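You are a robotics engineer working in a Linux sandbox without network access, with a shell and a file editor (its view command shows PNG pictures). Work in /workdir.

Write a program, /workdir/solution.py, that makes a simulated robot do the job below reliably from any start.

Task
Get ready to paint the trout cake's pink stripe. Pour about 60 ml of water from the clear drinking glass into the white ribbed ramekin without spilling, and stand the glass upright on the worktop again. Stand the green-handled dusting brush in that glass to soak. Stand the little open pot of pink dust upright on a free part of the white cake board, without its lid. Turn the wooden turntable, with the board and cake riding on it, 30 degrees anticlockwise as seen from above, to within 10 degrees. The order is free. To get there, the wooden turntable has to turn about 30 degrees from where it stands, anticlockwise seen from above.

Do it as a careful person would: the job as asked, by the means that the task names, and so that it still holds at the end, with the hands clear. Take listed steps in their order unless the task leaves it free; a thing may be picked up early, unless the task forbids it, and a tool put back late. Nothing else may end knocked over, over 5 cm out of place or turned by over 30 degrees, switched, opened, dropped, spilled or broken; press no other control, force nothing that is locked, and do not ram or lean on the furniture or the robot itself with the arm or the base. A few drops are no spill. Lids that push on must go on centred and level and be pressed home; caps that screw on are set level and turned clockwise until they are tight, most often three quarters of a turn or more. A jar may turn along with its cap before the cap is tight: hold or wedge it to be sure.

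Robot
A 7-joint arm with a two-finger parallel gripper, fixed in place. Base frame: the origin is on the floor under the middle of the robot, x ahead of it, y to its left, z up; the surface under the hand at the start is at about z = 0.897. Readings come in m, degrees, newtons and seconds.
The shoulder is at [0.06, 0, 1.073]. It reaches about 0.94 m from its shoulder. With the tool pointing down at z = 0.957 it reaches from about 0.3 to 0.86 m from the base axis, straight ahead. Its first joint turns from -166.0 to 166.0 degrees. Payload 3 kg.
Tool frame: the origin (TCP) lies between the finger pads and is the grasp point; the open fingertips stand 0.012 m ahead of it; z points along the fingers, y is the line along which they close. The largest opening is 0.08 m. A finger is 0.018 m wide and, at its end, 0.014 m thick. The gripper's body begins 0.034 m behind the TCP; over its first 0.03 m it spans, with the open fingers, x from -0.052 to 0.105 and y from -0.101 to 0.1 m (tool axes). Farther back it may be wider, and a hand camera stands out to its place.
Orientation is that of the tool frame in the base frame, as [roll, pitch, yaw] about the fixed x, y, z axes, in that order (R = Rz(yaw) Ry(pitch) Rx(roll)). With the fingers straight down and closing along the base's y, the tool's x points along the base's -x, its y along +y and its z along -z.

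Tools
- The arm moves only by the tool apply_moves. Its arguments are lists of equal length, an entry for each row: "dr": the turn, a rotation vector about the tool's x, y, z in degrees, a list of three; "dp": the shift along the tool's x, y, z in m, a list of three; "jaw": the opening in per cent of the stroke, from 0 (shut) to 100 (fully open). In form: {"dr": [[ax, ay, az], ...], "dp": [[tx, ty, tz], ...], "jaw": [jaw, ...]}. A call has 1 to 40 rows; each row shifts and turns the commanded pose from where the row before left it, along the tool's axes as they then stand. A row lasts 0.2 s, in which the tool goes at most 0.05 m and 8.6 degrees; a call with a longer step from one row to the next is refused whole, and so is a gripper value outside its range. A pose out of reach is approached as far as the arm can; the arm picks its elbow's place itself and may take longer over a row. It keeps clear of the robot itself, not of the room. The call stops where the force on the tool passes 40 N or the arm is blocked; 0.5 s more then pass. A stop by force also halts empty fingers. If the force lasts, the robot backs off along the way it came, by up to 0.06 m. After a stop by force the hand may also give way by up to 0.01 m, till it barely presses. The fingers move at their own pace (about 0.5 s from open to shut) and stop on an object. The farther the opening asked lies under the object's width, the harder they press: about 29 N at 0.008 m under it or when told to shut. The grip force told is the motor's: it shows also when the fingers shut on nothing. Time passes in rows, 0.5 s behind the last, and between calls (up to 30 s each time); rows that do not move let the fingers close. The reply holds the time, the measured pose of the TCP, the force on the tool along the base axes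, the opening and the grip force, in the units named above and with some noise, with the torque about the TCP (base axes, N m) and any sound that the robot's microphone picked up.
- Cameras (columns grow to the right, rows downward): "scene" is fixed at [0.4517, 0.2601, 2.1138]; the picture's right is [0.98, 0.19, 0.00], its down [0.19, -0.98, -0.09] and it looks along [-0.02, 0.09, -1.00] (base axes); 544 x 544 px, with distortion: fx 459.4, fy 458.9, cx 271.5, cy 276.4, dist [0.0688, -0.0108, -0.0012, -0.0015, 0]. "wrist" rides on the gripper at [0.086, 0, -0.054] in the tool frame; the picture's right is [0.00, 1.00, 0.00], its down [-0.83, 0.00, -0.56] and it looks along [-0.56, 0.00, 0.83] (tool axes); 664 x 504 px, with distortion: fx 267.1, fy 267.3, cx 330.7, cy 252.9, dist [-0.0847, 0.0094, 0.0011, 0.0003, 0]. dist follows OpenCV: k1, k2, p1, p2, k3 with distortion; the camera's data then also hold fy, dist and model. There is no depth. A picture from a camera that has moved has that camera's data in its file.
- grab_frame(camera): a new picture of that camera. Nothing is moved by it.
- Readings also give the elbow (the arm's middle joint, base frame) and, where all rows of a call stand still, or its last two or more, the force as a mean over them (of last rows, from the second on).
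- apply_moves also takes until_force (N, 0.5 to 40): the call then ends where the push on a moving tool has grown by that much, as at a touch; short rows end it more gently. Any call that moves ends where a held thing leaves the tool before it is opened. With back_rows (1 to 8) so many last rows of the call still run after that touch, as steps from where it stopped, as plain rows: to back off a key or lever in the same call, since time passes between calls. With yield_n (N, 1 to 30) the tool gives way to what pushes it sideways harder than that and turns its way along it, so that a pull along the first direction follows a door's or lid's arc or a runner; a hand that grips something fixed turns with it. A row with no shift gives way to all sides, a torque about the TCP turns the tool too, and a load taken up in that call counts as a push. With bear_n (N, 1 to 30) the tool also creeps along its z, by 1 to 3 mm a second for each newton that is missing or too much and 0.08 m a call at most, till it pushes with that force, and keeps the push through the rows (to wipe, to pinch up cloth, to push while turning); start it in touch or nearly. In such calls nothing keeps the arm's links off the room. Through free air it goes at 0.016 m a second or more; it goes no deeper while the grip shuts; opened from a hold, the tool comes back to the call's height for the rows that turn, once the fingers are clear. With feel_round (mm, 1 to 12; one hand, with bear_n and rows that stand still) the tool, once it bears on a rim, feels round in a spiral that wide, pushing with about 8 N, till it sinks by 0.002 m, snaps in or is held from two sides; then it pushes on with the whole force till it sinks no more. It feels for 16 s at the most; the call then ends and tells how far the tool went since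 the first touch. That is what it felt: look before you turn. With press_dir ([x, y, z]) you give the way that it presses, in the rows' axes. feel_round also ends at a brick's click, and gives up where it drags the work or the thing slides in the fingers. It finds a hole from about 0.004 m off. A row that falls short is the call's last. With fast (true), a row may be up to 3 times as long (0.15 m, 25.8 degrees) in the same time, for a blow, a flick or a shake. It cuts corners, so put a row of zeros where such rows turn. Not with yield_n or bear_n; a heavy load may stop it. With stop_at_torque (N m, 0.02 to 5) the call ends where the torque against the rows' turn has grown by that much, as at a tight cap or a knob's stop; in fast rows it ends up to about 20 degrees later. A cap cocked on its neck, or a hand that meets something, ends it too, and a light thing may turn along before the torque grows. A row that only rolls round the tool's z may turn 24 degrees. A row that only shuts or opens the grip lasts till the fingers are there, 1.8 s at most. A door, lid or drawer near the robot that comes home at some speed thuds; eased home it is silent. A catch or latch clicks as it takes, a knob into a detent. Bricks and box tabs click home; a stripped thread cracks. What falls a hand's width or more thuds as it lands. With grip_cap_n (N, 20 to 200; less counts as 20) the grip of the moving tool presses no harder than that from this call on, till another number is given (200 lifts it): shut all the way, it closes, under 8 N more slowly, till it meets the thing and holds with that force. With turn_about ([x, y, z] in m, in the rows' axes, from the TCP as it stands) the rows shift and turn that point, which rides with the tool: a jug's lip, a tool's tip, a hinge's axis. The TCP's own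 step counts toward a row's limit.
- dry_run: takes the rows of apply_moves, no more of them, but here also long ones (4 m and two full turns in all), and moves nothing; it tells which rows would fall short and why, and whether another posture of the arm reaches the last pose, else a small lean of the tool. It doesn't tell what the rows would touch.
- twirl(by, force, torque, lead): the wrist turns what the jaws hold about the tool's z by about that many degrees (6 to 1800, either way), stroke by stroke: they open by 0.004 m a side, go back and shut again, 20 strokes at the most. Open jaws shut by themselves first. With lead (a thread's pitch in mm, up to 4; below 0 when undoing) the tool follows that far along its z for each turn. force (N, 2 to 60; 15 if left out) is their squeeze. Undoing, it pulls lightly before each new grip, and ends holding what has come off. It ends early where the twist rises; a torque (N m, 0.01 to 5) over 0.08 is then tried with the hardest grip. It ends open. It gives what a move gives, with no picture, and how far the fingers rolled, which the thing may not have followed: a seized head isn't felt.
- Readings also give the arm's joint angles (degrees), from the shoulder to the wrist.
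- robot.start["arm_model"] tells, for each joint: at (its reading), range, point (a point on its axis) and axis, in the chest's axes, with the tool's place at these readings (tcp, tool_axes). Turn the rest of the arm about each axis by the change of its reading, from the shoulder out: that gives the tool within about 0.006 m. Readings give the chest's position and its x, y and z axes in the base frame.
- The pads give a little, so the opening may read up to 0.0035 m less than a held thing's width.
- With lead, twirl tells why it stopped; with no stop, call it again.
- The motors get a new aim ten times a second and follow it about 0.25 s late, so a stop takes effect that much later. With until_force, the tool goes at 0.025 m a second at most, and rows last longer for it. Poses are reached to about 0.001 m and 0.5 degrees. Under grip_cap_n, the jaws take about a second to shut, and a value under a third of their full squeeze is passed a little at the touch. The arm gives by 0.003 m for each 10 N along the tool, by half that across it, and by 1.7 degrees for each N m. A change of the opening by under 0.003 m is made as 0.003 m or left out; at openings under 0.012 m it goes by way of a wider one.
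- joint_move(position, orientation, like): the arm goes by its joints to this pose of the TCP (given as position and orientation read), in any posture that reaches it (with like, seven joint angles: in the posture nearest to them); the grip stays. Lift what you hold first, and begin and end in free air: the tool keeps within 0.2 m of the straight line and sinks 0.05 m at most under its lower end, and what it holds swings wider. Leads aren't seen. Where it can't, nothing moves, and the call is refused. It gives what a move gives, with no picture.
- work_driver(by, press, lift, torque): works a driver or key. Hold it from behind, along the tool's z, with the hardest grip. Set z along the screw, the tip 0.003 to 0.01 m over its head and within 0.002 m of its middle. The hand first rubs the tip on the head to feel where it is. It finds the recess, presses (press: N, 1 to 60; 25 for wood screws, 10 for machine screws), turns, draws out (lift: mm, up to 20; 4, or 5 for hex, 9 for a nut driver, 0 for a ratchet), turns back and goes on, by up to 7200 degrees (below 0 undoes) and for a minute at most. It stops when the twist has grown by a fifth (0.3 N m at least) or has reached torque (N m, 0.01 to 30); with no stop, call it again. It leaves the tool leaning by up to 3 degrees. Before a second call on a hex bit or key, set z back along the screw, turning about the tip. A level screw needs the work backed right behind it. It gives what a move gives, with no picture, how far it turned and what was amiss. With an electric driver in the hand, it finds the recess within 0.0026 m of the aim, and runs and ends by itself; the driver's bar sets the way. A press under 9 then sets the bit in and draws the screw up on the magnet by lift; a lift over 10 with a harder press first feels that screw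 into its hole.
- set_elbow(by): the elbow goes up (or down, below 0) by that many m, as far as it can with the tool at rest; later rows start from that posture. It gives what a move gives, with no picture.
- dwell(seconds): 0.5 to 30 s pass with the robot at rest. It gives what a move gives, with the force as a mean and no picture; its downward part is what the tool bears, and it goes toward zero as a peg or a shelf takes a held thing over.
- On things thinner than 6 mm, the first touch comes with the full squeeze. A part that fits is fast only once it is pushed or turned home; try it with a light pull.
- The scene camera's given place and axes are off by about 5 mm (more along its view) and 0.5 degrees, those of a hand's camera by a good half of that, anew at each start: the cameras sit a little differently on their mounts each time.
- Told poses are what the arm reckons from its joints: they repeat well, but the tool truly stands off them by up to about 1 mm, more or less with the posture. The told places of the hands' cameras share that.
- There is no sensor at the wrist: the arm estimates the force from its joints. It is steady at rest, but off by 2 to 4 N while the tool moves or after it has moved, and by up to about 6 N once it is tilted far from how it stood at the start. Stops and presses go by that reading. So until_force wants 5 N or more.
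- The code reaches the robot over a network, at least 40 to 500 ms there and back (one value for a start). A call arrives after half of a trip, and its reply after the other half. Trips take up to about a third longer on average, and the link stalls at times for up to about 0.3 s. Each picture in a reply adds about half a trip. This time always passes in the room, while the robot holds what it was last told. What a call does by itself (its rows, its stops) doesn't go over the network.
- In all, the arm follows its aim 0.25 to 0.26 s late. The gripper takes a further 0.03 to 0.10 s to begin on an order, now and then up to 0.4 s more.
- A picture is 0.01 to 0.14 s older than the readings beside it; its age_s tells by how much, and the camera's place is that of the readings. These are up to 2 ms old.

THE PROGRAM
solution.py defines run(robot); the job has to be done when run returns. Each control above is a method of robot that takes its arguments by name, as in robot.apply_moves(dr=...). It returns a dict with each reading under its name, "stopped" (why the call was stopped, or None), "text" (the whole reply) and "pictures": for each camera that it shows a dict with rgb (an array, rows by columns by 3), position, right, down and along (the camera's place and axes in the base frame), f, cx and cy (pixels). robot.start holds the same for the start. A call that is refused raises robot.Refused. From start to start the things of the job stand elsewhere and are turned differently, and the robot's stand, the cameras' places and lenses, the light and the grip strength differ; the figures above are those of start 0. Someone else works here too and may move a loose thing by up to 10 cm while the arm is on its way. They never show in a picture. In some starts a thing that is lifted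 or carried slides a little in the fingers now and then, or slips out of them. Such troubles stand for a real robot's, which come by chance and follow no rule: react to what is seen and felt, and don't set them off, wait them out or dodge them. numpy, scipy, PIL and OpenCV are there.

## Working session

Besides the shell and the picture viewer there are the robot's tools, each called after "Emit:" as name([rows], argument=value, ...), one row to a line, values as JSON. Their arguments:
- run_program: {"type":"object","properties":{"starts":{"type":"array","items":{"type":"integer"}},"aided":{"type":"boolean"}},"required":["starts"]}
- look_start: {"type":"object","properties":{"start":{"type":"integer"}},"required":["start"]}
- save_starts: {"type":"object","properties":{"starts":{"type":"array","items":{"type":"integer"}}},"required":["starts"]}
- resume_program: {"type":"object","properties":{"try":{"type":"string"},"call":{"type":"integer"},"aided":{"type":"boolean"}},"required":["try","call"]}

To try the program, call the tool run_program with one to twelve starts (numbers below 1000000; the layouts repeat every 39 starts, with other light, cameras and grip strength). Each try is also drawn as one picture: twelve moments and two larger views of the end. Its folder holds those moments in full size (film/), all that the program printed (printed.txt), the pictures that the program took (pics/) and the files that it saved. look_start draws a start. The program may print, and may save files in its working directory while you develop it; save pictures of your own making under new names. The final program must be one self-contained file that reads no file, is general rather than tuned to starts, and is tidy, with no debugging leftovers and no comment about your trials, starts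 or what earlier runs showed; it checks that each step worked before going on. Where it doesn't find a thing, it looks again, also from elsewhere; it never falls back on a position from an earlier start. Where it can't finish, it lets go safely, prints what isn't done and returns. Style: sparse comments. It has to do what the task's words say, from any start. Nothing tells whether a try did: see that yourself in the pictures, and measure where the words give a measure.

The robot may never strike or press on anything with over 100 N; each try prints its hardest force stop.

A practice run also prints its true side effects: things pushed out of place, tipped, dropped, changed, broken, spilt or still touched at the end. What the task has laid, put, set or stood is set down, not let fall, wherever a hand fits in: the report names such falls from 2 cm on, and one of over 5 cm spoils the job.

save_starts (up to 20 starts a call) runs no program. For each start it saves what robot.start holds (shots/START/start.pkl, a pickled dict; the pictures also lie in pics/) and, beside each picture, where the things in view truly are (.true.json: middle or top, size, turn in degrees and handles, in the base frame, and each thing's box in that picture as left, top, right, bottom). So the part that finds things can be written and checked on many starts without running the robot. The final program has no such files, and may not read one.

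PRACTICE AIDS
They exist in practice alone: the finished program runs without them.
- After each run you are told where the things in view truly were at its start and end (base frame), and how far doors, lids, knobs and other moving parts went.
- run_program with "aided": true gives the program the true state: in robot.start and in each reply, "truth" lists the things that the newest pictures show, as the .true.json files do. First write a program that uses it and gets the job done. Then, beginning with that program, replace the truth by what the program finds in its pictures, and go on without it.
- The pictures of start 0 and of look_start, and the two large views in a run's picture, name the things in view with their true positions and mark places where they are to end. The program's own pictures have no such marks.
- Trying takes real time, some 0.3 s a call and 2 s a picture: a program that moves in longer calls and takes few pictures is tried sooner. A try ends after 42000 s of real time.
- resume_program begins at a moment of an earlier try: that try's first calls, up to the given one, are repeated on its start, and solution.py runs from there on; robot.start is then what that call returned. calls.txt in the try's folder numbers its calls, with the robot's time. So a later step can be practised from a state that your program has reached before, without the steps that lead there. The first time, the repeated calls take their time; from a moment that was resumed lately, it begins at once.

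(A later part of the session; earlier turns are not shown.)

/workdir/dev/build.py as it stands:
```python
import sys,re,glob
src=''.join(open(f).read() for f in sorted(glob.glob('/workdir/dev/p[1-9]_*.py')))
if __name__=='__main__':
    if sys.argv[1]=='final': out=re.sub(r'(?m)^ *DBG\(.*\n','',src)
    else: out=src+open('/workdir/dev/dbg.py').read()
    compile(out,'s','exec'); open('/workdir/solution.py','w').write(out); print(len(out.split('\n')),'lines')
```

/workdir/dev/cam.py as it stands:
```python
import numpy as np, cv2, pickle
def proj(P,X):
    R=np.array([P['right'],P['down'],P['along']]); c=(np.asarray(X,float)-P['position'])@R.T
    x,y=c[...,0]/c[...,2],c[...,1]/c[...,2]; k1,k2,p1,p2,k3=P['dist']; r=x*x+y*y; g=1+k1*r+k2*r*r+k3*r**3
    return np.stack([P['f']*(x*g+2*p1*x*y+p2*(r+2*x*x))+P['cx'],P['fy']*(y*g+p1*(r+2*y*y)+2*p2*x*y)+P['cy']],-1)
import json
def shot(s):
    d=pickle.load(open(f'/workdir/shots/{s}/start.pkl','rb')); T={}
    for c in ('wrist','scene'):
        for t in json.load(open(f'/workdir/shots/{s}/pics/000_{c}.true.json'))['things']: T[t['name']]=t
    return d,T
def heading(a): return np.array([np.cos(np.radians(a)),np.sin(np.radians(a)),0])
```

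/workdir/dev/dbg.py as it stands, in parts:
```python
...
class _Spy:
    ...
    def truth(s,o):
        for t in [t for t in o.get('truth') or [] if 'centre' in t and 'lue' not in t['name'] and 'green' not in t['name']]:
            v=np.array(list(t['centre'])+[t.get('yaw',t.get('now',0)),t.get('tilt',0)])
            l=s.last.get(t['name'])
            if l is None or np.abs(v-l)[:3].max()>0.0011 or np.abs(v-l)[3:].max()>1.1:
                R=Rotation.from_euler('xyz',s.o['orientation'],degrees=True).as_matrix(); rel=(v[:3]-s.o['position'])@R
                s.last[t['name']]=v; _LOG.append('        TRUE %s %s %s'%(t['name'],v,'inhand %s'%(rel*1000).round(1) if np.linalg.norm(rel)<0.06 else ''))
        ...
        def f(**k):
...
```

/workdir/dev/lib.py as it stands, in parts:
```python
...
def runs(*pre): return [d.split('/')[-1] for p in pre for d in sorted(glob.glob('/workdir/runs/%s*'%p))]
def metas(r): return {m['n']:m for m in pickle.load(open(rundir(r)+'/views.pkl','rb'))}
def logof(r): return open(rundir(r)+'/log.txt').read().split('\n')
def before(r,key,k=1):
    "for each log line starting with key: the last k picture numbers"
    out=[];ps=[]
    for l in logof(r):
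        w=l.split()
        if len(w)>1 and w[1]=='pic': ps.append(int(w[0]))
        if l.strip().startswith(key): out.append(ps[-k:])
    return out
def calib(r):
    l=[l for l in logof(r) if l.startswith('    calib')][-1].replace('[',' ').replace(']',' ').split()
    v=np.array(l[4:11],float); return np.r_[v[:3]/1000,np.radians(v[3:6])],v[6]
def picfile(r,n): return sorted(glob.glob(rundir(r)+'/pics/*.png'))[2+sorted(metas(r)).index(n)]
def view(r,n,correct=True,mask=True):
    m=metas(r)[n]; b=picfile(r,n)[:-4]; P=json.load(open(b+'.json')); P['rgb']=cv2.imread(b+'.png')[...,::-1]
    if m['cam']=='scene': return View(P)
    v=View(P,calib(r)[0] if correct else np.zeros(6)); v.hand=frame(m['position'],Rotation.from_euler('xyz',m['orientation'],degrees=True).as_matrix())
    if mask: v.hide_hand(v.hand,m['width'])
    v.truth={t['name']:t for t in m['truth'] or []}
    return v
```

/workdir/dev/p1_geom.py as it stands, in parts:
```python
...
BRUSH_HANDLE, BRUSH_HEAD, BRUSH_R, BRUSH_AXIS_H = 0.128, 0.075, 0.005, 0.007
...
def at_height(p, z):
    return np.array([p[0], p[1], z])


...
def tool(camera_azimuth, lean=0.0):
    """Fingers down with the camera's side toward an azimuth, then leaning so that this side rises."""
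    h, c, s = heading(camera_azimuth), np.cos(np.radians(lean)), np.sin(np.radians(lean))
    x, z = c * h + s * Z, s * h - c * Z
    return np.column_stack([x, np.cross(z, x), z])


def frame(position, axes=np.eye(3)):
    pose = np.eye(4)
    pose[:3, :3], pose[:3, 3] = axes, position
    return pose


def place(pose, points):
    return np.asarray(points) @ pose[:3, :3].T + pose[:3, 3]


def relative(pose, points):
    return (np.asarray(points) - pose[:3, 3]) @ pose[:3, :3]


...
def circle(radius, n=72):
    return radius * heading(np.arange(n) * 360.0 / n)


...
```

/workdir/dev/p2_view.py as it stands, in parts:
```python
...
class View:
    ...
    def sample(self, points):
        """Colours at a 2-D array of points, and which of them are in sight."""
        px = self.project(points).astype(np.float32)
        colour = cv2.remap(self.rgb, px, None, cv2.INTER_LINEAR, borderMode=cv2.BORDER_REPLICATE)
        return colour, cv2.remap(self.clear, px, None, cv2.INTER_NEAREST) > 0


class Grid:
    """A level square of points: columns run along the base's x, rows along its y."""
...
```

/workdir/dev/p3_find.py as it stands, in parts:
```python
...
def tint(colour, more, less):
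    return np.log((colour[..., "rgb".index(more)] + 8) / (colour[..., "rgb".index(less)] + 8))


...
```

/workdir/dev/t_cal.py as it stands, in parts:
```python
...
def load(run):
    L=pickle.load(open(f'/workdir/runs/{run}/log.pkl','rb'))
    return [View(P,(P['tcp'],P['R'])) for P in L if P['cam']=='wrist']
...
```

```bash
cd /workdir && awk '/rank brush_route/{f=1} f' runs/020_start33000/log.txt | cut -c1-210 | grep -v "brush head" | head -120; grep -h "ramekin \[" runs/020_*/log.txt | tail -40 | cut -c1-80 | awk '{print $NF}' | tr '\n' ' '
```

```text
    rank brush_route 107 720 1.4036 (((<lean12> 260) [ 15  -6  -2 109  10  83  59]))
114 joint t228 0 [0.5519, 0.142, 1.1763] q[ 15  -6  -3 109  10  83  59] w0.0435 F[-2  0  0]  
115 apply t230 4 [0.5514, 0.1422, 1.0202] q[ 15   0  -2 125  12  61  55] w0.0294 F[-1 -1  2]  
117 pic wrist
    brush [  0.5247   0.1728   0.9133 132.2157] 0.0097
    approach brush 0.0009
118 apply t232 1 [0.552, 0.1434, 1.0207] q[ 15   0  -2 125  12  61  54] w0.0294 F[-1 -1  1]  
119 apply t234 4 [0.5518, 0.1433, 0.9706] q[ 15   4  -2 128  13  54  53] w0.0294 F[-2  0  2]  
120 apply t237 9 [0.5519, 0.1432, 0.9262] q[ 15   9  -1 130  14  48  51] w0.0294 F[0 0 1]  
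121 apply t240 19 [0.5517, 0.1431, 0.9206] q[ 15   9  -1 130  15  48  51] w0.0294 F[-2 -1  1] STOP stopped in row 10: the force on the tool changed by as much as was asked; the commanded pose now lies on the ro
    lower 0.0003
122 apply t240 1 [0.5518, 0.143, 0.9215] q[ 15   9  -1 130  15  48  51] w0.0294 F[-1  0  0]  
123 apply t242 4 [0.5517, 0.143, 0.9215] q[ 15   9  -1 130  15  48  51] w0.0099 F[-1  0  0]  
    take brush 0.0099
124 apply t244 3 [0.5512, 0.1433, 0.9399] q[ 15   7  -2 129  14  50  52] w0.0099 F[-1  0  0]  
125 apply t246 9 [0.551, 0.144, 1.0903] q[ 14  -4  -2 119  11  71  56] w0.0084 F[0 1 0]  
    rank dip_route 9 18 0.9885 (((<lean12> 260) [ 14  -4  -2 119  11  71  56]))
126 apply t253 29 [0.6122, 0.0598, 1.1345] q[ 11  -1  -8 110   8  71 -92] w0.0084 F[-1  1  1]  
128 pic wrist
    glass [0.6775 0.1443 0.9818] 0.9765
129 apply t258 10 [0.6755, 0.1843, 1.1246] q[   7   15   -4  100   60   77 -112] w0.0084 F[-2  1  0]  
130 apply t261 12 [0.6756, 0.1786, 1.0548] q[   6   19   -4  104   61   73 -119] w0.0084 F[-2  2  1]  
131 apply t264 11 [0.6755, 0.1771, 1.036] q[   7   20   -4  105   59   70 -119] w0.0084 F[-1  2  1] STOP stopped in row 10: the force on the tool changed by as much as was asked; the commanded pose now lies on 
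    trouble a b c soak_brush the hand met something beside the brush
132 apply t272 40 [0.5739, 0.1321, 1.1266] q[  9  -4   2 115  11  71  44] w0.0081 F[-1  1  1]  
133 apply t274 3 [0.5651, 0.1284, 1.1264] q[  9  -3   2 113  10  77  56] w0.0081 F[-1  0  0]  
134 apply t278 15 [0.5511, 0.1427, 0.9512] q[ 10   6   4 129  13  52  53] w0.0081 F[-1  0  3]  
135 apply t280 5 [0.5508, 0.1432, 0.9268] q[ 10   9   4 130  13  48  52] w0.0081 F[-1 -1  2]  
136 apply t281 19 [0.551, 0.1431, 0.9264] q[ 10   9   4 130  13  48  52] w0.0081 F[-1  0  3] STOP stopped in row 5: the force on the tool changed by as much as was asked; the commanded pose now lies on the row'
    lower 0.0050
137 apply t283 4 [0.551, 0.1431, 0.9265] q[ 10   9   4 130  13  48  52] w0.0300 F[-1  0  2]  
138 apply t285 6 [0.558, 0.1347, 0.995] q[  9   3   3 126  12  58  53] w0.0300 F[-3  1 -2]  
139 apply t287 5 [0.5587, 0.1354, 1.1761] q[  9  -4   3 107  10  84  58] w0.0300 F[-1  0  0]  
    rank view_route 9 18 1.0173 (((0 -10) [  7  14   0  75   0 106   0]))
140 joint t289 0 [0.6245, 0.0725, 1.2295] q[  6  14   2  75   0 106   0] w0.0300 F[-2  1  0]  
142 pic wrist
    rank view_route 9 18 1.0173 (((0 -10) [ 19  14   0  75   0 106   0]))
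143 joint t293 0 [0.5982, 0.1861, 1.2301] q[ 19  14   0  74   0 106   0] w0.0300 F[-2  0 -1]  
145 pic wrist
    glass [0.6779 0.1443 0.9818] 0.9422
    brush in glass 0
    rank view_route 18 18 0.0038 (((0 0) [ 13 -19   0 120   0  89   0]))
146 joint t297 0 [0.4695, 0.0944, 1.186] q[ 13 -18   0 120   0  89   0] w0.0300 F[-1  0  1]  
148 pic wrist
    rank view_route 18 18 0.0038 (((0 0) [ 28 -19   0 120   0  89   0]))
149 joint t300 0 [0.4317, 0.1971, 1.1861] q[ 28 -18   0 120   0  89   0] w0.0300 F[-2 -1  0]  
151 pic wrist
    brush [  0.5183   0.1829   0.9133 130.5694] 0.0201
    glass [0.6778 0.1439 0.9818] 0.8240
    rank brush_route 126 630 3.4129 (((<lean10> 80) [  16   -7   -2  111    9   81 -118]))
152 joint t309 0 [0.5447, 0.1525, 1.1765] q[  22   -7   -8  110    8   81 -118] w0.0300 F[-2  0  0]  
153 apply t311 4 [0.5445, 0.1525, 1.0207] q[  22   -1   -7  127   10   59 -122] w0.0300 F[-1  1  2]  
155 pic wrist
    brush [  0.5166   0.1838   0.9133 131.5116] 0.0183
    approach brush 0.0018
156 apply t314 1 [0.5427, 0.1537, 1.0205] q[  22   -1   -7  127   10   59 -122] w0.0300 F[-2  1  1]  
157 apply t315 4 [0.5432, 0.1537, 0.9708] q[  22    3   -7  130   12   52 -124] w0.0300 F[-2  0  1]  
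158 apply t318 9 [0.543, 0.1539, 0.9267] q[  22    8   -6  132   14   46 -126] w0.0300 F[-1  0  1]  
159 apply t321 19 [0.5432, 0.1543, 0.9203] q[  22    8   -6  132   14   46 -126] w0.0300 F[-2  0  2] STOP stopped in row 10: the force on the tool changed by as much as was asked; the commanded pose now lies on
    lower -0.0000
160 apply t322 1 [0.5437, 0.1541, 0.9213] q[  22    8   -6  132   14   46 -126] w0.0300 F[-1  0  0]  
161 apply t324 4 [0.5436, 0.1541, 0.9213] q[  22    8   -6  132   14   46 -126] w0.0096 F[-1  0  0]  
    take brush 0.0096
162 apply t325 3 [0.5425, 0.1533, 0.9402] q[  22    6   -6  132   13   48 -126] w0.0096 F[-1  1 -1]  
163 apply t327 9 [0.5424, 0.1529, 1.0377] q[  21   -3   -6  126   10   61 -122] w0.0000 F[-2  0 -1] STOP stopped in row 6: the held thing left the tool; the commanded pose is now the measured one 
    trouble a b c soak_brush the brush slipped out of the fingers
164 apply t329 6 [0.5478, 0.146, 1.1061] q[  20   -6   -6  119    9   71 -121] w0.0000 F[0 1 1]  
165 apply t330 2 [0.5476, 0.1464, 1.1758] q[  20   -7   -6  110    8   81 -119] w0.0000 F[-2  2  0]  
    rank view_route 9 18 1.0175 (((0 -10) [  7  14   0  74   0 106   0]))
166 joint t334 0 [0.6253, 0.0722, 1.2289] q[ 10  14  -4  74   1 107  -1] w0.0000 F[-2  1  0]  
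168 pic wrist
    rank view_route 9 18 1.0175 (((0 -10) [ 19  14   0  74   0 106   0]))
169 joint t337 0 [0.5986, 0.1856, 1.2292] q[ 18  14   2  74   0 107   0] w0.0000 F[-1  0  1]  
171 pic wrist
    glass [0.6778 0.1443 0.9818] 0.9448
    brush in glass 0
    rank view_route 18 18 0.0031 (((0 0) [ 10 -17   0 118   0  89   0]))
172 joint t341 0 [0.4832, 0.0768, 1.186] q[ 13 -17  -2 118   0  88   1] w0.0000 F[-1  0  1]  
174 pic wrist
    rank view_route 18 18 0.0031 (((0 0) [ 25 -17   0 118   0  89   0]))
175 joint t345 0 [0.4509, 0.1819, 1.186] q[ 25 -17   0 118   0  89   0] w0.0000 F[-1 -1  1]  
177 pic wrist
    brush [  0.5363   0.1721   0.9133 129.7607] 0.0206
    glass [0.6774 0.1437 0.9818] 0.8150
    rank brush_route 69 630 3.5447 (((<lean0> 120) [  16   -7    0  112    0   76 -114]))
178 joint t353 0 [0.5618, 0.1417, 1.1762] q[  20   -7   -4  112   -1   76 -114] w0.0000 F[-2  1  1]  
179 apply t354 4 [0.5622, 0.1415, 1.0208] q[  20   -1   -4  128    0   53 -114] w0.0300 F[-1  0  2]  
181 pic wrist
    brush [  0.5346   0.1728   0.9133 130.8823] 0.0179
    approach brush 0.0017
182 apply t357 1 [0.5607, 0.1429, 1.0207] q[  20   -1   -4  128    0   53 -114] w0.0300 F[ 0 -1  1]  
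183 apply t359 4 [0.5608, 0.1425, 0.9701] q[  20    3   -4  131    0   46 -115] w0.0300 F[-1  1  1]  
184 apply t362 9 [0.561, 0.1425, 0.9264] q[  19    8   -3  132    0   40 -115] w0.0300 F[0 1 2]  
185 apply t365 19 [0.5609, 0.1427, 0.919] q[  19    8   -3  133    0   39 -115] w0.0300 F[-1  0  3] STOP stopped in row 12: the force on the tool changed by as much as was asked; the commanded pose now lies on 
    lower -0.0013
186 apply t366 1 [0.561, 0.143, 0.9201] q[  19    8   -3  133    0   39 -115] w0.0300 F[-1  1  2]  
187 apply t368 4 [0.5609, 0.1429, 0.92] q[  19    8   -3  133    0   39 -115] w0.0096 F[-1  1  2]  
    take brush 0.0096
188 apply t369 3 [0.5604, 0.1419, 0.9402] q[  19    6   -3  132    1   42 -116] w0.0096 F[ 0  2 -1]  
189 apply t372 9 [0.5609, 0.1416, 1.0904] q[  18   -5   -3  122    0   64 -115] w0.0096 F[-1  1  0]  
    rank dip_route 5 18 1.1517 (((<lean0> 120) [  18   -5   -3  122    0   64 -115]))
190 apply t375 11 [0.7284, 0.1911, 1.1544] q[  22   20   -1   83  -19   70 -108] w0.0096 F[0 1 1]  
192 pic wrist
    glass [0.6787 0.1436 0.9818] 0.9152
193 apply t379 10 [0.7054, 0.115, 1.1245] q[ 31  10  -9 113 -80  60 -65] w0.0096 F[1 3 0]  
194 apply t382 12 [0.7016, 0.1194, 1.054] q[ 31  15  -9 115 -83  58 -56] w0.0096 F[1 4 2]  
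195 apply t386 11 [0.6997, 0.1209, 1.0229] q[ 30  16  -9 115 -80  55 -56] w0.0096 F[1 3 3]  
196 apply t387 4 [0.6993, 0.121, 1.0219] q[ 29  16  -9 115 -80  54 -56] w0.0297 F[0 3 2]  
197 apply t389 6 [0.669, 0.153, 1.0647] q[ 32  10  -6 117 -76  60 -60] w0.0297 F[1 3 0]  
198 apply t391 3 [0.6692, 0.1522, 1.1771] q[ 32   3  -5 112 -70  64 -73] w0.0297 F[1 4 1]  
    rank view_route 9 18 1.0180 (((0 -10) [  7  14   0  74   0 107   0]))
199 joint t394 0 [0.6255, 0.072, 1.2294] q[  7  14   0  74   0 106   0] w0.0297 F[-2  1 -1]  
201 pic wrist
    rank view_route 9 18 1.0180 (((0 -10) [ 19  14   0  74   0 107   0]))
202 joint t398 0 [0.6005, 0.1846, 1.2293] q[ 19  14   0  74   0 107   0] w0.0297 F[-2  0  0]  
204 pic wrist
    glass [0.6784 0.1443 0.9818] 0.8917
    brush in glass 1.0000
cpu 30
0.9381 0.8561 0.7467 0.7176 0.4414 1.0000 0.9399 0.7163 0.9434 0.6942 0.9454 0.9626 0.0538 0.9386 0.7886 0.5968 0.9484 0.9493 0.9475 0.9718 0.7105 0.4421 0.9745 0.9468 0.9868 0.9850 0.5993 0.8988 1.0000 0.9791 0.8490 0.5862 
```

View /workdir/runs/020_start33000/film.png

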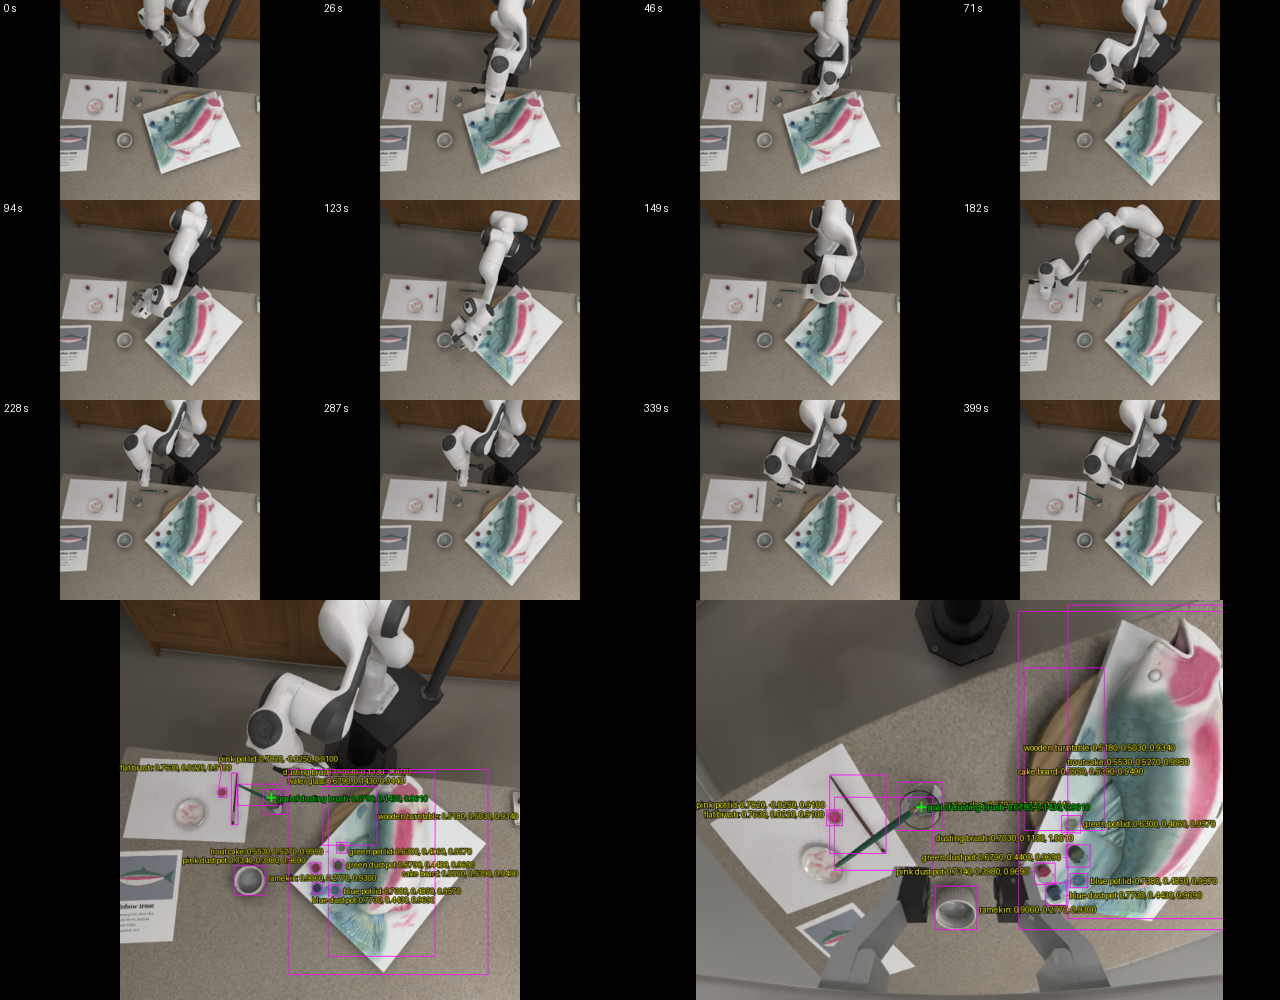

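```bash
cd /workdir/dev && cat lib.py && cat > t_bs.py <<'EOF'
import pickle,glob,numpy as np
from scipy.spatial.transform import Rotation
np.set_printoptions(precision=1,suppress=True,linewidth=200)
first=True
for d in sorted(glob.glob('/workdir/runs/0*_start*')):
    try: P=pickle.load(open(d+'/views.pkl','rb'))
    except Exception: continue
    if not isinstance(P,list): continue
    for p in P:
        if not isinstance(p,dict) or 'width' not in p: continue
        if 0.004<p['width']<0.013:
            t=[t for t in p.get('truth') or [] if t['name']=='dusting brush']
            if not t: print(d[14:],p['n'],p['width'],'no truth'); continue
            t=t[0]
            if first: print(t); first=False
            R=Rotation.from_euler('xyz',p['orientation'],degrees=True).as_matrix()
            print(d[14:],p['n'],p['width'],(np.array(t['centre'])-p['position'])@R*1000,'tilt',t.get('tilt'),'toolx elev %.1f'%np.degrees(np.arcsin(R[2,0])))
EOF
python3 t_bs.py
```

```text
import build,pickle,json,glob,sys,time
from cam import shot
exec(compile(build.src,'SRC','exec'))
np.set_printoptions(precision=4,suppress=True,linewidth=200,legacy='1.25')
LAST={}; LOUD=[False]
def DBG(n,*a):
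    LAST[n]=a
    if LOUD[0] and n!='rate': print(n,*a)
def rundir(r): return '/workdir/runs/'+r if isinstance(r,str) else glob.glob('/workdir/runs/%03d_*'%r)[0]
def runs(*pre): return [d.split('/')[-1] for p in pre for d in sorted(glob.glob('/workdir/runs/%s*'%p))]
def metas(r): return {m['n']:m for m in pickle.load(open(rundir(r)+'/views.pkl','rb'))}
def logof(r): return open(rundir(r)+'/log.txt').read().split('\n')
def before(r,key,k=1):
    "for each log line starting with key: the last k picture numbers"
    out=[];ps=[]
    for l in logof(r):
        w=l.split()
        if len(w)>1 and w[1]=='pic': ps.append(int(w[0]))
        if l.strip().startswith(key): out.append(ps[-k:])
    return out
def calib(r):
    l=[l for l in logof(r) if l.startswith('    calib')][-1].replace('[',' ').replace(']',' ').split()
    v=np.array(l[4:11],float); return np.r_[v[:3]/1000,np.radians(v[3:6])],v[6]
def picfile(r,n): return sorted(glob.glob(rundir(r)+'/pics/*.png'))[2+sorted(metas(r)).index(n)]
def view(r,n,correct=True,mask=True):
    m=metas(r)[n]; b=picfile(r,n)[:-4]; P=json.load(open(b+'.json')); P['rgb']=cv2.imread(b+'.png')[...,::-1]
    if m['cam']=='scene': return View(P)
    v=View(P,calib(r)[0] if correct else np.zeros(6)); v.hand=frame(m['position'],Rotation.from_euler('xyz',m['orientation'],degrees=True).as_matrix())
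    if mask: v.hide_hand(v.hand,m['width'])
    v.truth={t['name']:t for t in m['truth'] or []}
    return v
{'name': 'dusting brush', 'centre': [0.556, 0.106, 1.109], 'size': [0.021, 0.02, 0.205], 'yaw': -159.0, 'tilt': 25, 'foot_top_z': [1.012, 1.206]}
013_start5 119 0.01 [ 9.4 -0.5 11.1] tilt 25 toolx elev -54.2
013_start5 122 0.01 [ 9.3 -0.6 11.6] tilt 30 toolx elev -50.1
014_start0 102 0.01 [ 9.9 -1.6 11.8] tilt 26 toolx elev -53.9
014_start0 105 0.01 [ 9.7 -1.1 11.9] tilt 30 toolx elev -50.4
014_start14 108 0.0099 [10.   0.3 10.8] tilt 26 toolx elev -54.0
014_start14 111 0.0099 [10.2  0.7 11. ] tilt 30 toolx elev -50.2
014_start27 103 0.0099 [11.9 -0.1  9.9] tilt 26 toolx elev -60.2
014_start27 106 0.0099 [11.6  1.  10.3] tilt 30 toolx elev -56.3
014_start37 110 0.01 [-8.2 -0.2  6.8] tilt 26 toolx elev 65.9
014_start37 113 0.01 [-7.1  0.1  7.1] tilt 30 toolx elev 62.0
014_start38 111 0.0099 [11.8 -1.1  9. ] tilt 26 toolx elev -60.1
014_start38 114 0.0099 [12.  -1.3  9.2] tilt 30 toolx elev -55.9
014_start7 129 0.0098 [12.1  0.  10.4] tilt 26 toolx elev -59.9
014_start7 132 0.0098 [12.7  0.9 10.5] tilt 29 toolx elev -56.3
015_start1 97 0.0097 [10.2  0.7 10.8] tilt 26 toolx elev -54.3
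015_start1 100 0.0097 [ 9.9  0.6 11.4] tilt 30 toolx elev -50.4
015_start10 94 0.0101 [ 9.5 -0.2 10.6] tilt 26 toolx elev -54.1
015_start10 97 0.0101 [ 9.9 -0.7 11.2] tilt 30 toolx elev -50.1
015_start11 95 0.01 [10.   0.1 10.9] tilt 26 toolx elev -54.1
015_start11 98 0.01 [10.8 -0.3 11.1] tilt 30 toolx elev -50.0
015_start12 95 0.0099 [ 9.9  0.  11.5] tilt 26 toolx elev -53.8
015_start12 98 0.0099 [10.4  0.1 10.9] tilt 30 toolx elev -50.0
015_start15 94 0.0101 [11.  -0.3 10.7] tilt 26 toolx elev -54.2
015_start15 97 0.0101 [10.8 -0.3 11. ] tilt 30 toolx elev -49.9
015_start2 96 0.01 [12.4 -0.5  8.6] tilt 26 toolx elev -60.0
015_start2 99 0.01 [12.6 -0.2  8.6] tilt 30 toolx elev -55.6
015_start25 95 0.01 [10.7  0.3 11. ] tilt 26 toolx elev -54.1
015_start25 98 0.01 [10.1 -0.1 10.9] tilt 30 toolx elev -50.2
015_start3 102 0.0099 [ 9.1 -0.2 11.2] tilt 26 toolx elev -53.9
015_start3 105 0.0099 [ 9.6 -0.2 10.1] tilt 30 toolx elev -49.9
015_start4 95 0.0099 [ 9.9  0.2 10.6] tilt 26 toolx elev -54.1
015_start4 98 0.0099 [ 9.5 -0.3 10.7] tilt 30 toolx elev -50.2
015_start6 101 0.0101 [11.9 -0.3  8.3] tilt 26 toolx elev -60.0
015_start6 104 0.0101 [12.   0.1  9.1] tilt 30 toolx elev -56.2
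015_start8 103 0.0101 [10.4 -0.8 10.1] tilt 26 toolx elev -54.1
015_start8 106 0.0101 [10.4 -0.7 10.9] tilt 30 toolx elev -50.1
015_start9 101 0.0101 [10.4 -0.1 11.5] tilt 26 toolx elev -54.2
015_start9 104 0.0101 [10.3  0.8 10.8] tilt 31 toolx elev -50.2
016_start1013 173 0.0101 [12.3  0.2  8.8] tilt 72 toolx elev -14.0
016_start1013 176 0.0101 [11.9  0.2  9.6] tilt 24 toolx elev -61.8
016_start1013 179 0.0101 [11.7  0.4  9.3] tilt 24 toolx elev -61.9
016_start10808 138 0.01 [11.6  0.3  8.9] tilt 72 toolx elev -14.1
016_start10808 141 0.01 [11.2  0.6  8.8] tilt 24 toolx elev -61.7
016_start10808 144 0.01 [11.6  0.5  8.7] tilt 24 toolx elev -61.7
016_start2047 131 0.0099 [12.  -0.6  9.8] tilt 72 toolx elev -13.8
016_start2047 134 0.0099 [12.3  0.1  9.8] tilt 24 toolx elev -61.9
016_start2047 137 0.0099 [12.5  0.3  9.6] tilt 24 toolx elev -61.9
016_start4222 211 0.0099 [11.5  0.   9.1] tilt 72 toolx elev -14.1
016_start4222 214 0.0099 [11.9  0.5 10.1] tilt 24 toolx elev -62.2
016_start4222 217 0.0099 [12.5  0.5 10.2] tilt 24 toolx elev -62.2
016_start5333 135 0.0096 [11.2 -0.2 10. ] tilt 71 toolx elev -14.0
016_start5333 138 0.0096 [11.   0.1 10.1] tilt 23 toolx elev -61.7
016_start5333 141 0.0096 [10.7  0.5 10.1] tilt 23 toolx elev -61.7
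016_start6464 140 0.0096 [10.4 -0.3  9.9] tilt 71 toolx elev -14.1
016_start6464 143 0.0096 [11.3  0.4 10.5] tilt 24 toolx elev -61.9
016_start6464 146 0.0096 [11.3  0.8 10.5] tilt 24 toolx elev -61.9
016_start7575 141 0.0101 [11.1  0.4 10.1] tilt 72 toolx elev -14.1
016_start7575 144 0.0101 [11.1  0.5  9.5] tilt 24 toolx elev -62.1
016_start7575 147 0.0101 [11.6  0.6  9.3] tilt 24 toolx elev -62.1
016_start8686 157 0.0099 [11.7  0.4  8.7] tilt 72 toolx elev -14.1
016_start8686 160 0.0099 [12.   0.5  8.8] tilt 24 toolx elev -62.1
016_start8686 163 0.0097 [11.6  0.2  9. ] tilt 24 toolx elev -62.1
016_start9797 149 0.0099 [10.4 -0.9  9.6] tilt 72 toolx elev -13.8
016_start9797 152 0.0099 [11.  -0.8  9.5] tilt 25 toolx elev -61.7
016_start9797 155 0.0099 [11.3 -0.3  9.6] tilt 25 toolx elev -61.6
017_start11016 123 0.0099 [11.5  0.1  9.6] tilt 72 toolx elev -13.8
017_start12017 124 0.0099 [12.   0.3  8.8] tilt 72 toolx elev -14.2
017_start13021 123 0.01 [10.7 -0.9  8.6] tilt 72 toolx elev -13.9
017_start14060 125 0.0099 [10.6 -0.4  8.8] tilt 72 toolx elev -13.5
017_start15038 126 0.0098 [10.4 -0.5  9.9] tilt 72 toolx elev -13.9
017_start3101 126 0.01 [11.  -0.6  9.8] tilt 70 toolx elev -14.1
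017_start4222 129 0.0099 [9.8 0.2 9.1] tilt 72 toolx elev -13.9
017_start8686 125 0.0099 [11.3  0.2  8.4] tilt 72 toolx elev -14.1
018_start16 151 0.0099 [11.8  0.1  8.3] tilt 72 toolx elev -14.2
018_start19 144 0.0093 [-11.2   0.3   8.3] tilt 59 toolx elev -19.7
018_start19 147 0.0092 [-11.7  -0.2   8.8] tilt 59 toolx elev -19.8
018_start19 191 0.0094 [11.7  0.4  9.3] tilt 72 toolx elev -14.0
018_start20 151 0.01 [11.7 -0.2  8.9] tilt 72 toolx elev -14.2
018_start22 151 0.01 [11.8 -0.3  9.3] tilt 72 toolx elev -14.0
018_start22 154 0.01 [11.4 -0.1  9.2] tilt 72 toolx elev -14.1
018_start24 179 0.0098 [10.6 -0.6  9.8] tilt 72 toolx elev -13.8
018_start28 185 0.01 [12.   0.1  9.8] tilt 72 toolx elev -14.0
019_start19513 124 0.0102 [ 8.7  0.2 11.8] tilt 72 toolx elev -7.9
019_start20180 125 0.0099 [ 7.9  0.6 13.2] tilt 71 toolx elev -0.1
019_start20847 124 0.0099 [ 9.6 -0.3 10.3] tilt 72 toolx elev -7.7
019_start21515 124 0.0101 [ 8.6 -0.2 13.1] tilt 72 toolx elev -0.3
019_start22182 149 0.0096 [ 9.5  0.3 11.5] tilt 71 toolx elev -8.2
019_start22846 124 0.0099 [10.3 -0.6 11.4] tilt 70 toolx elev -8.1
019_start23510 127 0.0098 [10.3 -0.3 10.5] tilt 72 toolx elev -8.0
019_start24174 124 0.0101 [ 9.6  0.6 11.5] tilt 72 toolx elev -7.9
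019_start24839 150 0.0101 [ 9.7 -0.  11.5] tilt 72 toolx elev -7.8
019_start25503 127 0.0099 [ 8.5 -0.3 14.4] tilt 71 toolx elev 0.1
019_start26130 127 0.01 [ 7.7 -0.5 11.7] tilt 73 toolx elev 0.1
019_start26831 127 0.0099 [ 9.1  0.3 11. ] tilt 72 toolx elev -8.0
020_start30057 125 0.0101 no truth
020_start31003 126 0.0101 no truth
020_start32029 131 0.0099 no truth
020_start33000 128 0.0084 no truth
020_start33000 192 0.0096 no truth
020_start34046 129 0.0097 no truth
020_start35024 127 0.0099 no truth
```

```bash
cd /workdir/dev && python3 - <<'EOF'
from lib import *
ims=[cv2.imread(picfile(r,n)) for r,n in (('020_start33000',128),('020_start30057',125),('020_start33000',192),('019_start20180',125))]
cv2.imwrite('/tmp/a.png',np.vstack([np.hstack(ims[:2]),np.hstack(ims[2:])]))
EOF
```

```text
(no output)
```

View /tmp/a.png

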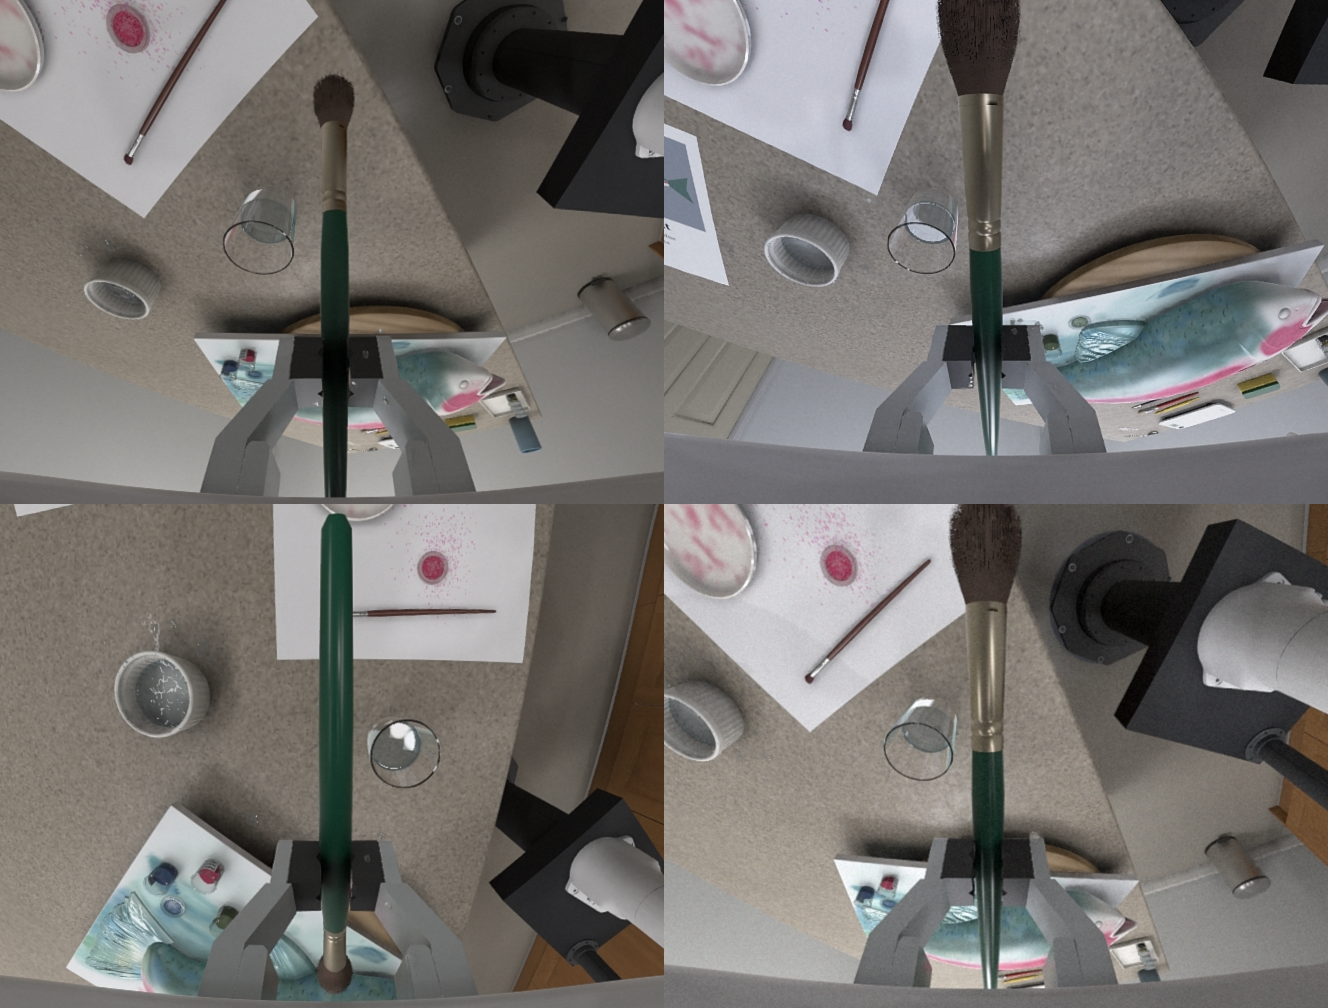

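Emit:
run_program(starts=[33000], aided=true)

```text
start 33000: the program ran to its end; ended at 274 s after 140 calls; force stops 0; side effects: none; picture: runs/021_start33000/film.png
truly, at the start (base frame, m): water glass middle [0.679, 0.143, 0.944], turned 127.0 degrees; ramekin middle [0.906, 0.277, 0.93], turned 171.0 degrees; dusting brush middle [0.544, 0.151, 0.913], turned 42.0 degrees; pink dust pot middle [0.858, -0.18, 0.921], turned -6.0 degrees; cake board middle [0.568, 0.516, 0.949], turned 154.0 degrees; wooden turntable middle [0.518, 0.503, 0.934], turned to -0.0 degrees (shut 0.0, open 360.0)
truly, at the end (base frame, m): water glass middle [0.677, 0.14, 0.944], turned 129.0 degrees; ramekin middle [0.906, 0.277, 0.93], turned 171.0 degrees; dusting brush middle [0.672, 0.178, 1.001], turned 164.0 degrees; pink dust pot middle [0.734, 0.402, 0.969], turned 82.0 degrees; cake board middle [0.555, 0.539, 0.949], turned -176.0 degrees; wooden turntable middle [0.518, 0.503, 0.934], turned to 29.4 degrees (shut 0.0, open 360.0); green pot lid middle [0.631, 0.406, 0.957], turned 179.0 degrees; green dust pot middle [0.679, 0.441, 0.969], turned 100.0 degrees; flat brush middle [0.763, 0.022, 0.91], turned -44.0 degrees; blue dust pot middle [0.773, 0.444, 0.969], turned 126.0 degrees; trout cake middle [0.553, 0.527, 0.995], turned -176.0 degrees; pink pot lid middle [0.782, -0.025, 0.91], turned 129.0 degrees; blue pot lid middle [0.738, 0.486, 0.957], turned 179.0 degrees
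truly, parts that move: wooden turntable turns from 0 (shut) to 360 (open) degrees: -0 at the start, -0 to 29.5 on the way, 29.4 at the end
The board is seen turned by 29 degrees
Done: turn the turntable
The glass went from 111 to 53 ml
Done: pour the water
Done: stand the pink dust on the board
Done: stand the brush in the glass
[] ['111.1', '52.91']
```

```bash
cd /workdir/dev && cat > t_neck.py <<'EOF'
from lib import *
def neck_seen(view, pose):
    back = np.arange(BRUSH_HEAD - 0.025, BRUSH_HEAD + 0.025, 0.0005)
    colour, _ = view.sample(place(pose, [[(-b, y, 0) for b in back] for y in np.linspace(-0.0025, 0.0025, 5)]))
    green = np.clip(tint(colour, "g", "r"), -0.1, 0.3).mean(0)
    return back[np.argmin(np.cumsum(green - green.mean()))], green
ims=[]
for r in runs('013','014','015','016','017','018','019','02'):
    try: M=metas(r)
    except Exception: continue
    out=[]
    L=logof(r)
    for n,m in M.items():
        if 0.004<m['width']<0.013 and m['cam']=='wrist':
            try: v=view(r,n,mask=False)
            except Exception as e: print(r,e); continue
            t=v.truth.get('dusting brush')
            facing,lean=0,8
            if t is not None and relative(v.hand,t['centre'])[0]<0 or (r,n)==('020_start33000',192): facing,lean=180,0
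            hold=frame([-0.115,0,0.004],tool(facing,lean))
            b,g=neck_seen(v,v.hand@np.linalg.inv(hold))
            out.append('%d:%.1f(%.2f %.2f)'%(n,b*1000,g[:30].mean(),g[-30:].mean()))
    print(r,*out)
EOF
python3 t_neck.py; cat > t_drop.py <<'EOF'
from lib import *
ims=[]
for r in runs(*sys.argv[1:]):
    L=logof(r); M=metas(r)
    bowl=np.array([l for l in L if l.startswith('    ramekin') and float(l.split()[-1])>0.8][-1].replace('[',' ').replace(']',' ').split()[1:4],float)
    z=calib(r)[1]
    n0=before(r,'water')[-1][0]
    best=None
    for n,m in M.items():
        if n>n0 and m['cam']=='wrist':
            v=view(r,n); s=v.sample((at_height(bowl,z)+circle(0.07))[None])[1].mean()
            d=np.linalg.norm(v.position-bowl)+ (1-s)
            if best is None or d<best[0]: best=(d,v)
    c,_=best[1].sample(Grid(at_height(bowl,z),0.13,0.001).points)
    im=np.clip(c[::-1,:,::-1],0,255).astype(np.uint8).copy(); cv2.putText(im,r[9:],(3,14),0,0.5,(0,255,255),1); ims.append(im)
while len(ims)%5: ims.append(ims[0]*0)
cv2.imwrite('/tmp/a.png',np.vstack([np.hstack(ims[i:i+5]) for i in range(0,len(ims),5)]))
EOF
python3 t_drop.py 019 02
```

```text
013_start5 119:72.0(-0.08 0.28) 122:72.5(-0.08 0.28)
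014_start0 102:73.5(-0.06 0.30) 105:73.5(-0.06 0.30)
014_start14 108:72.0(-0.05 0.30) 111:72.5(-0.04 0.30)
014_start27 103:75.5(-0.08 0.26) 106:75.5(-0.08 0.29)
014_start37 110:67.0(-0.07 0.20) 113:68.0(-0.08 0.14)
014_start38 111:74.0(-0.07 0.28) 114:74.5(-0.06 0.29)
014_start7 129:74.0(-0.07 0.26) 132:74.0(-0.07 0.27)
015_start1 97:72.0(-0.05 0.29) 100:72.5(-0.05 0.29)
015_start10 94:72.0(-0.09 0.26) 97:72.0(-0.09 0.26)
015_start11 95:72.0(-0.08 0.26) 98:72.0(-0.08 0.26)
015_start12 95:72.5(-0.07 0.27) 98:72.5(-0.07 0.27)
015_start15 94:72.0(-0.08 0.28) 97:72.0(-0.08 0.27)
015_start2 96:74.5(-0.07 0.25) 99:74.5(-0.06 0.23)
015_start25 95:72.0(-0.08 0.25) 98:72.0(-0.07 0.26)
015_start3 102:73.0(-0.07 0.27) 105:73.0(-0.07 0.27)
015_start4 95:72.0(-0.07 0.28) 98:72.0(-0.07 0.29)
015_start6 101:74.5(-0.09 0.23) 104:74.5(-0.09 0.25)
015_start8 103:72.5(-0.08 0.30) 106:72.5(-0.07 0.30)
015_start9 101:72.0(-0.07 0.26) 104:73.0(-0.07 0.26)
016_start1013 173:74.5(-0.06 0.30) 176:74.5(-0.07 0.30) 179:74.5(-0.07 0.30)
016_start10808 138:75.0(-0.06 0.30) 141:75.0(-0.07 0.27) 144:74.5(-0.07 0.28)
016_start2047 131:74.0(-0.06 0.30) 134:73.5(-0.07 0.27) 137:73.5(-0.07 0.26)
016_start3101
016_start4222 211:73.5(-0.06 0.29) 214:73.5(-0.07 0.25) 217:73.5(-0.07 0.25)
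016_start5333 135:74.0(-0.07 0.30) 138:74.0(-0.08 0.27) 141:73.5(-0.08 0.27)
016_start6464 140:74.0(-0.06 0.30) 143:73.5(-0.07 0.26) 146:74.0(-0.07 0.27)
016_start7575 141:75.0(-0.07 0.27) 144:75.0(-0.08 0.25) 147:75.5(-0.08 0.26)
016_start8686 157:75.5(-0.06 0.28) 160:75.0(-0.07 0.26) 163:75.0(-0.07 0.27)
016_start9797 149:75.0(-0.10 0.30) 152:75.0(-0.08 0.30) 155:75.0(-0.08 0.30)
017_start11016 123:74.5(-0.07 0.28)
017_start12017 124:74.5(-0.07 0.28)
017_start13021 123:74.5(-0.06 0.30)
017_start14060 125:75.0(-0.06 0.30)
017_start15038 126:74.5(-0.06 0.29)
017_start3101 126:73.0(-0.06 0.30)
017_start4222 129:76.0(-0.06 0.30)
017_start8686 125:75.5(-0.06 0.28)
018_start16 151:75.0(-0.06 0.26)
018_start19 144:100.0(0.13 0.11) 147:100.0(0.14 0.12) 191:74.0(-0.07 0.27)
018_start20 151:75.0(-0.07 0.29)
018_start22 151:74.0(-0.06 0.29) 154:74.0(-0.07 0.29)
018_start24 179:75.5(-0.06 0.28)
018_start28 185:74.0(-0.07 0.27)
019_start19513 124:74.0(-0.07 0.30)
019_start20180 125:70.5(-0.07 0.30)
019_start20847 124:73.5(-0.07 0.30)
019_start21515 124:70.5(-0.07 0.29)
019_start22182 149:72.5(-0.06 0.30)
019_start22846 124:71.0(-0.07 0.30)
019_start23510 127:73.0(-0.07 0.30)
019_start24174 124:73.0(-0.07 0.30)
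019_start24839 150:72.0(-0.07 0.30)
019_start25503 127:70.0(-0.07 0.30)
019_start26130 127:71.0(-0.08 0.29)
019_start26831 127:73.0(-0.07 0.30)
020_start30057 125:72.5(-0.07 0.30)
020_start31003 126:73.0(-0.06 0.30)
020_start32029 131:72.5(-0.07 0.30)
020_start33000 128:61.0(0.01 0.30) 192:66.0(-0.05 0.27)
020_start34046 129:75.5(-0.06 0.30)
020_start35024 127:73.0(-0.07 0.30)
021_start33000 128:73.0(-0.07 0.30)
```

View /tmp/a.png

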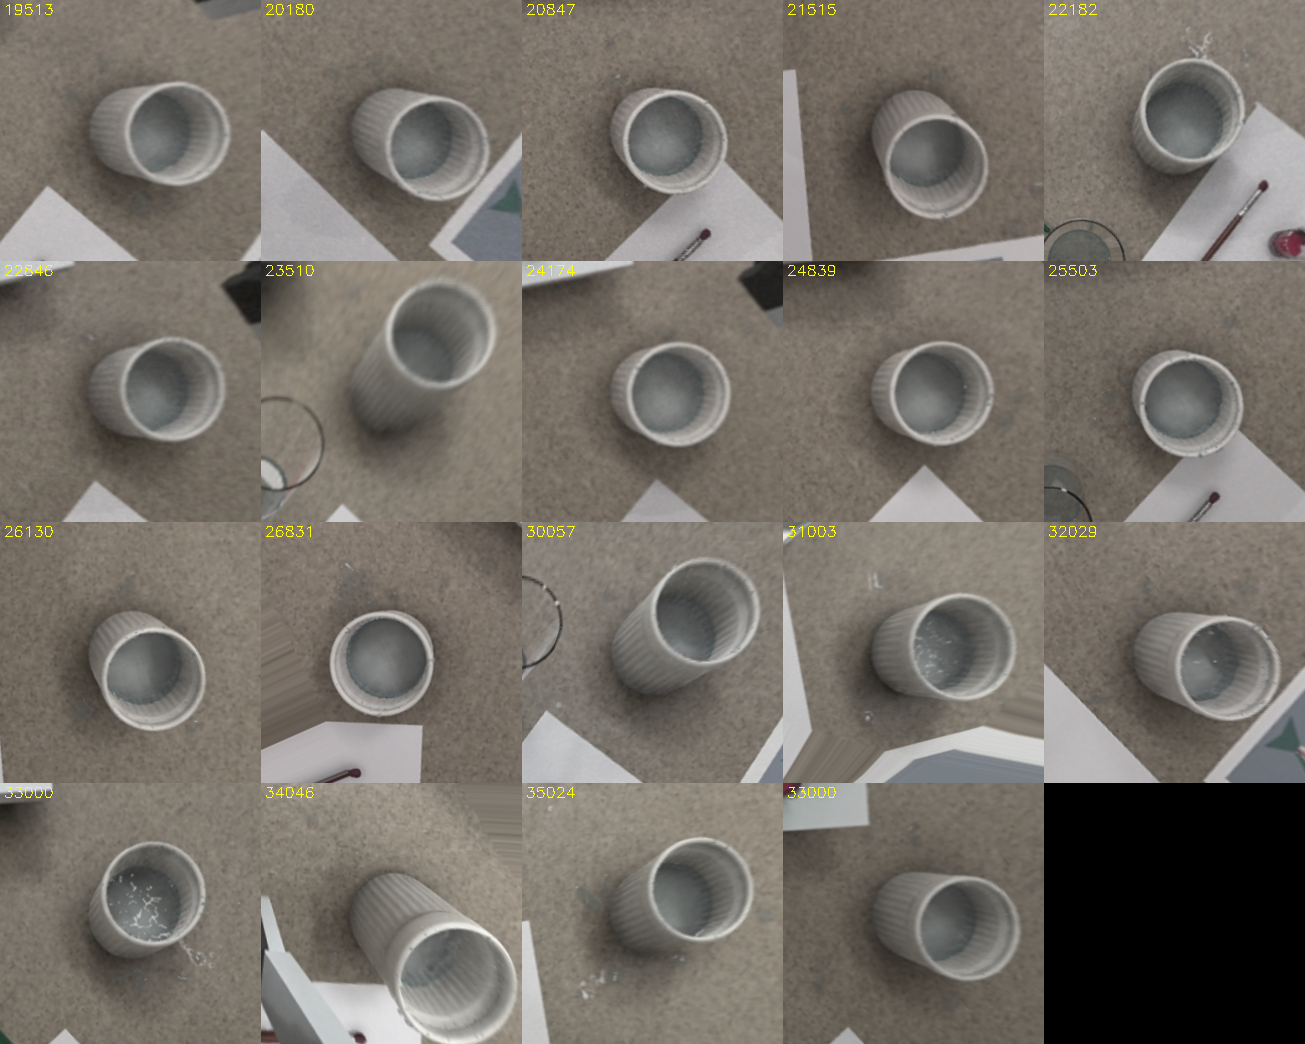

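```bash
cd /workdir && ls runs | head -30; ls runs/020_start33000; grep -ril "spil" runs --include=*.txt --include=*.json | head; ls dev | tr '\n' ' '; ls /workdir
```

```text
003_start8
004_start0
005_start0
006_start0
007_start0
008_start0
009_start0
010_start0
011_start0
012_start5
013_start5
014_start0
014_start14
014_start27
014_start37
014_start38
014_start7
015_start1
015_start10
015_start11
015_start12
015_start15
015_start2
015_start25
015_start3
015_start4
015_start6
015_start8
015_start9
016_start1013
calls.txt
film
film.png
log.txt
pics
printed.txt
solution.py
views.pkl
bak016 bak017 bak019 bak020 build.py cam.py dbg.py e1.py e2.py e20.py e21.py e3.py e4.py e5.py e6.py e7.py ed.py emu.py fake.py lib.py maps.pkl mont.py p1_geom.py p2_view.py p3_find.py p4_kin.py p5_place.py p6_job.py summ.py t_b.py t_bs.py t_cal.py t_col.py t_d.py t_drop.py t_e.py t_f.py t_find.py t_g.py t_glass.py t_glass2.py t_h.py t_h2.py t_kin.py t_m2.py t_meas.py t_neck.py t_p.py t_r.py t_v.py v1.py v2.py v3.py v4.py v5.py x_base.py dev
pics
runs
shots
solution.py
start0
tab.py
tab2.py
```

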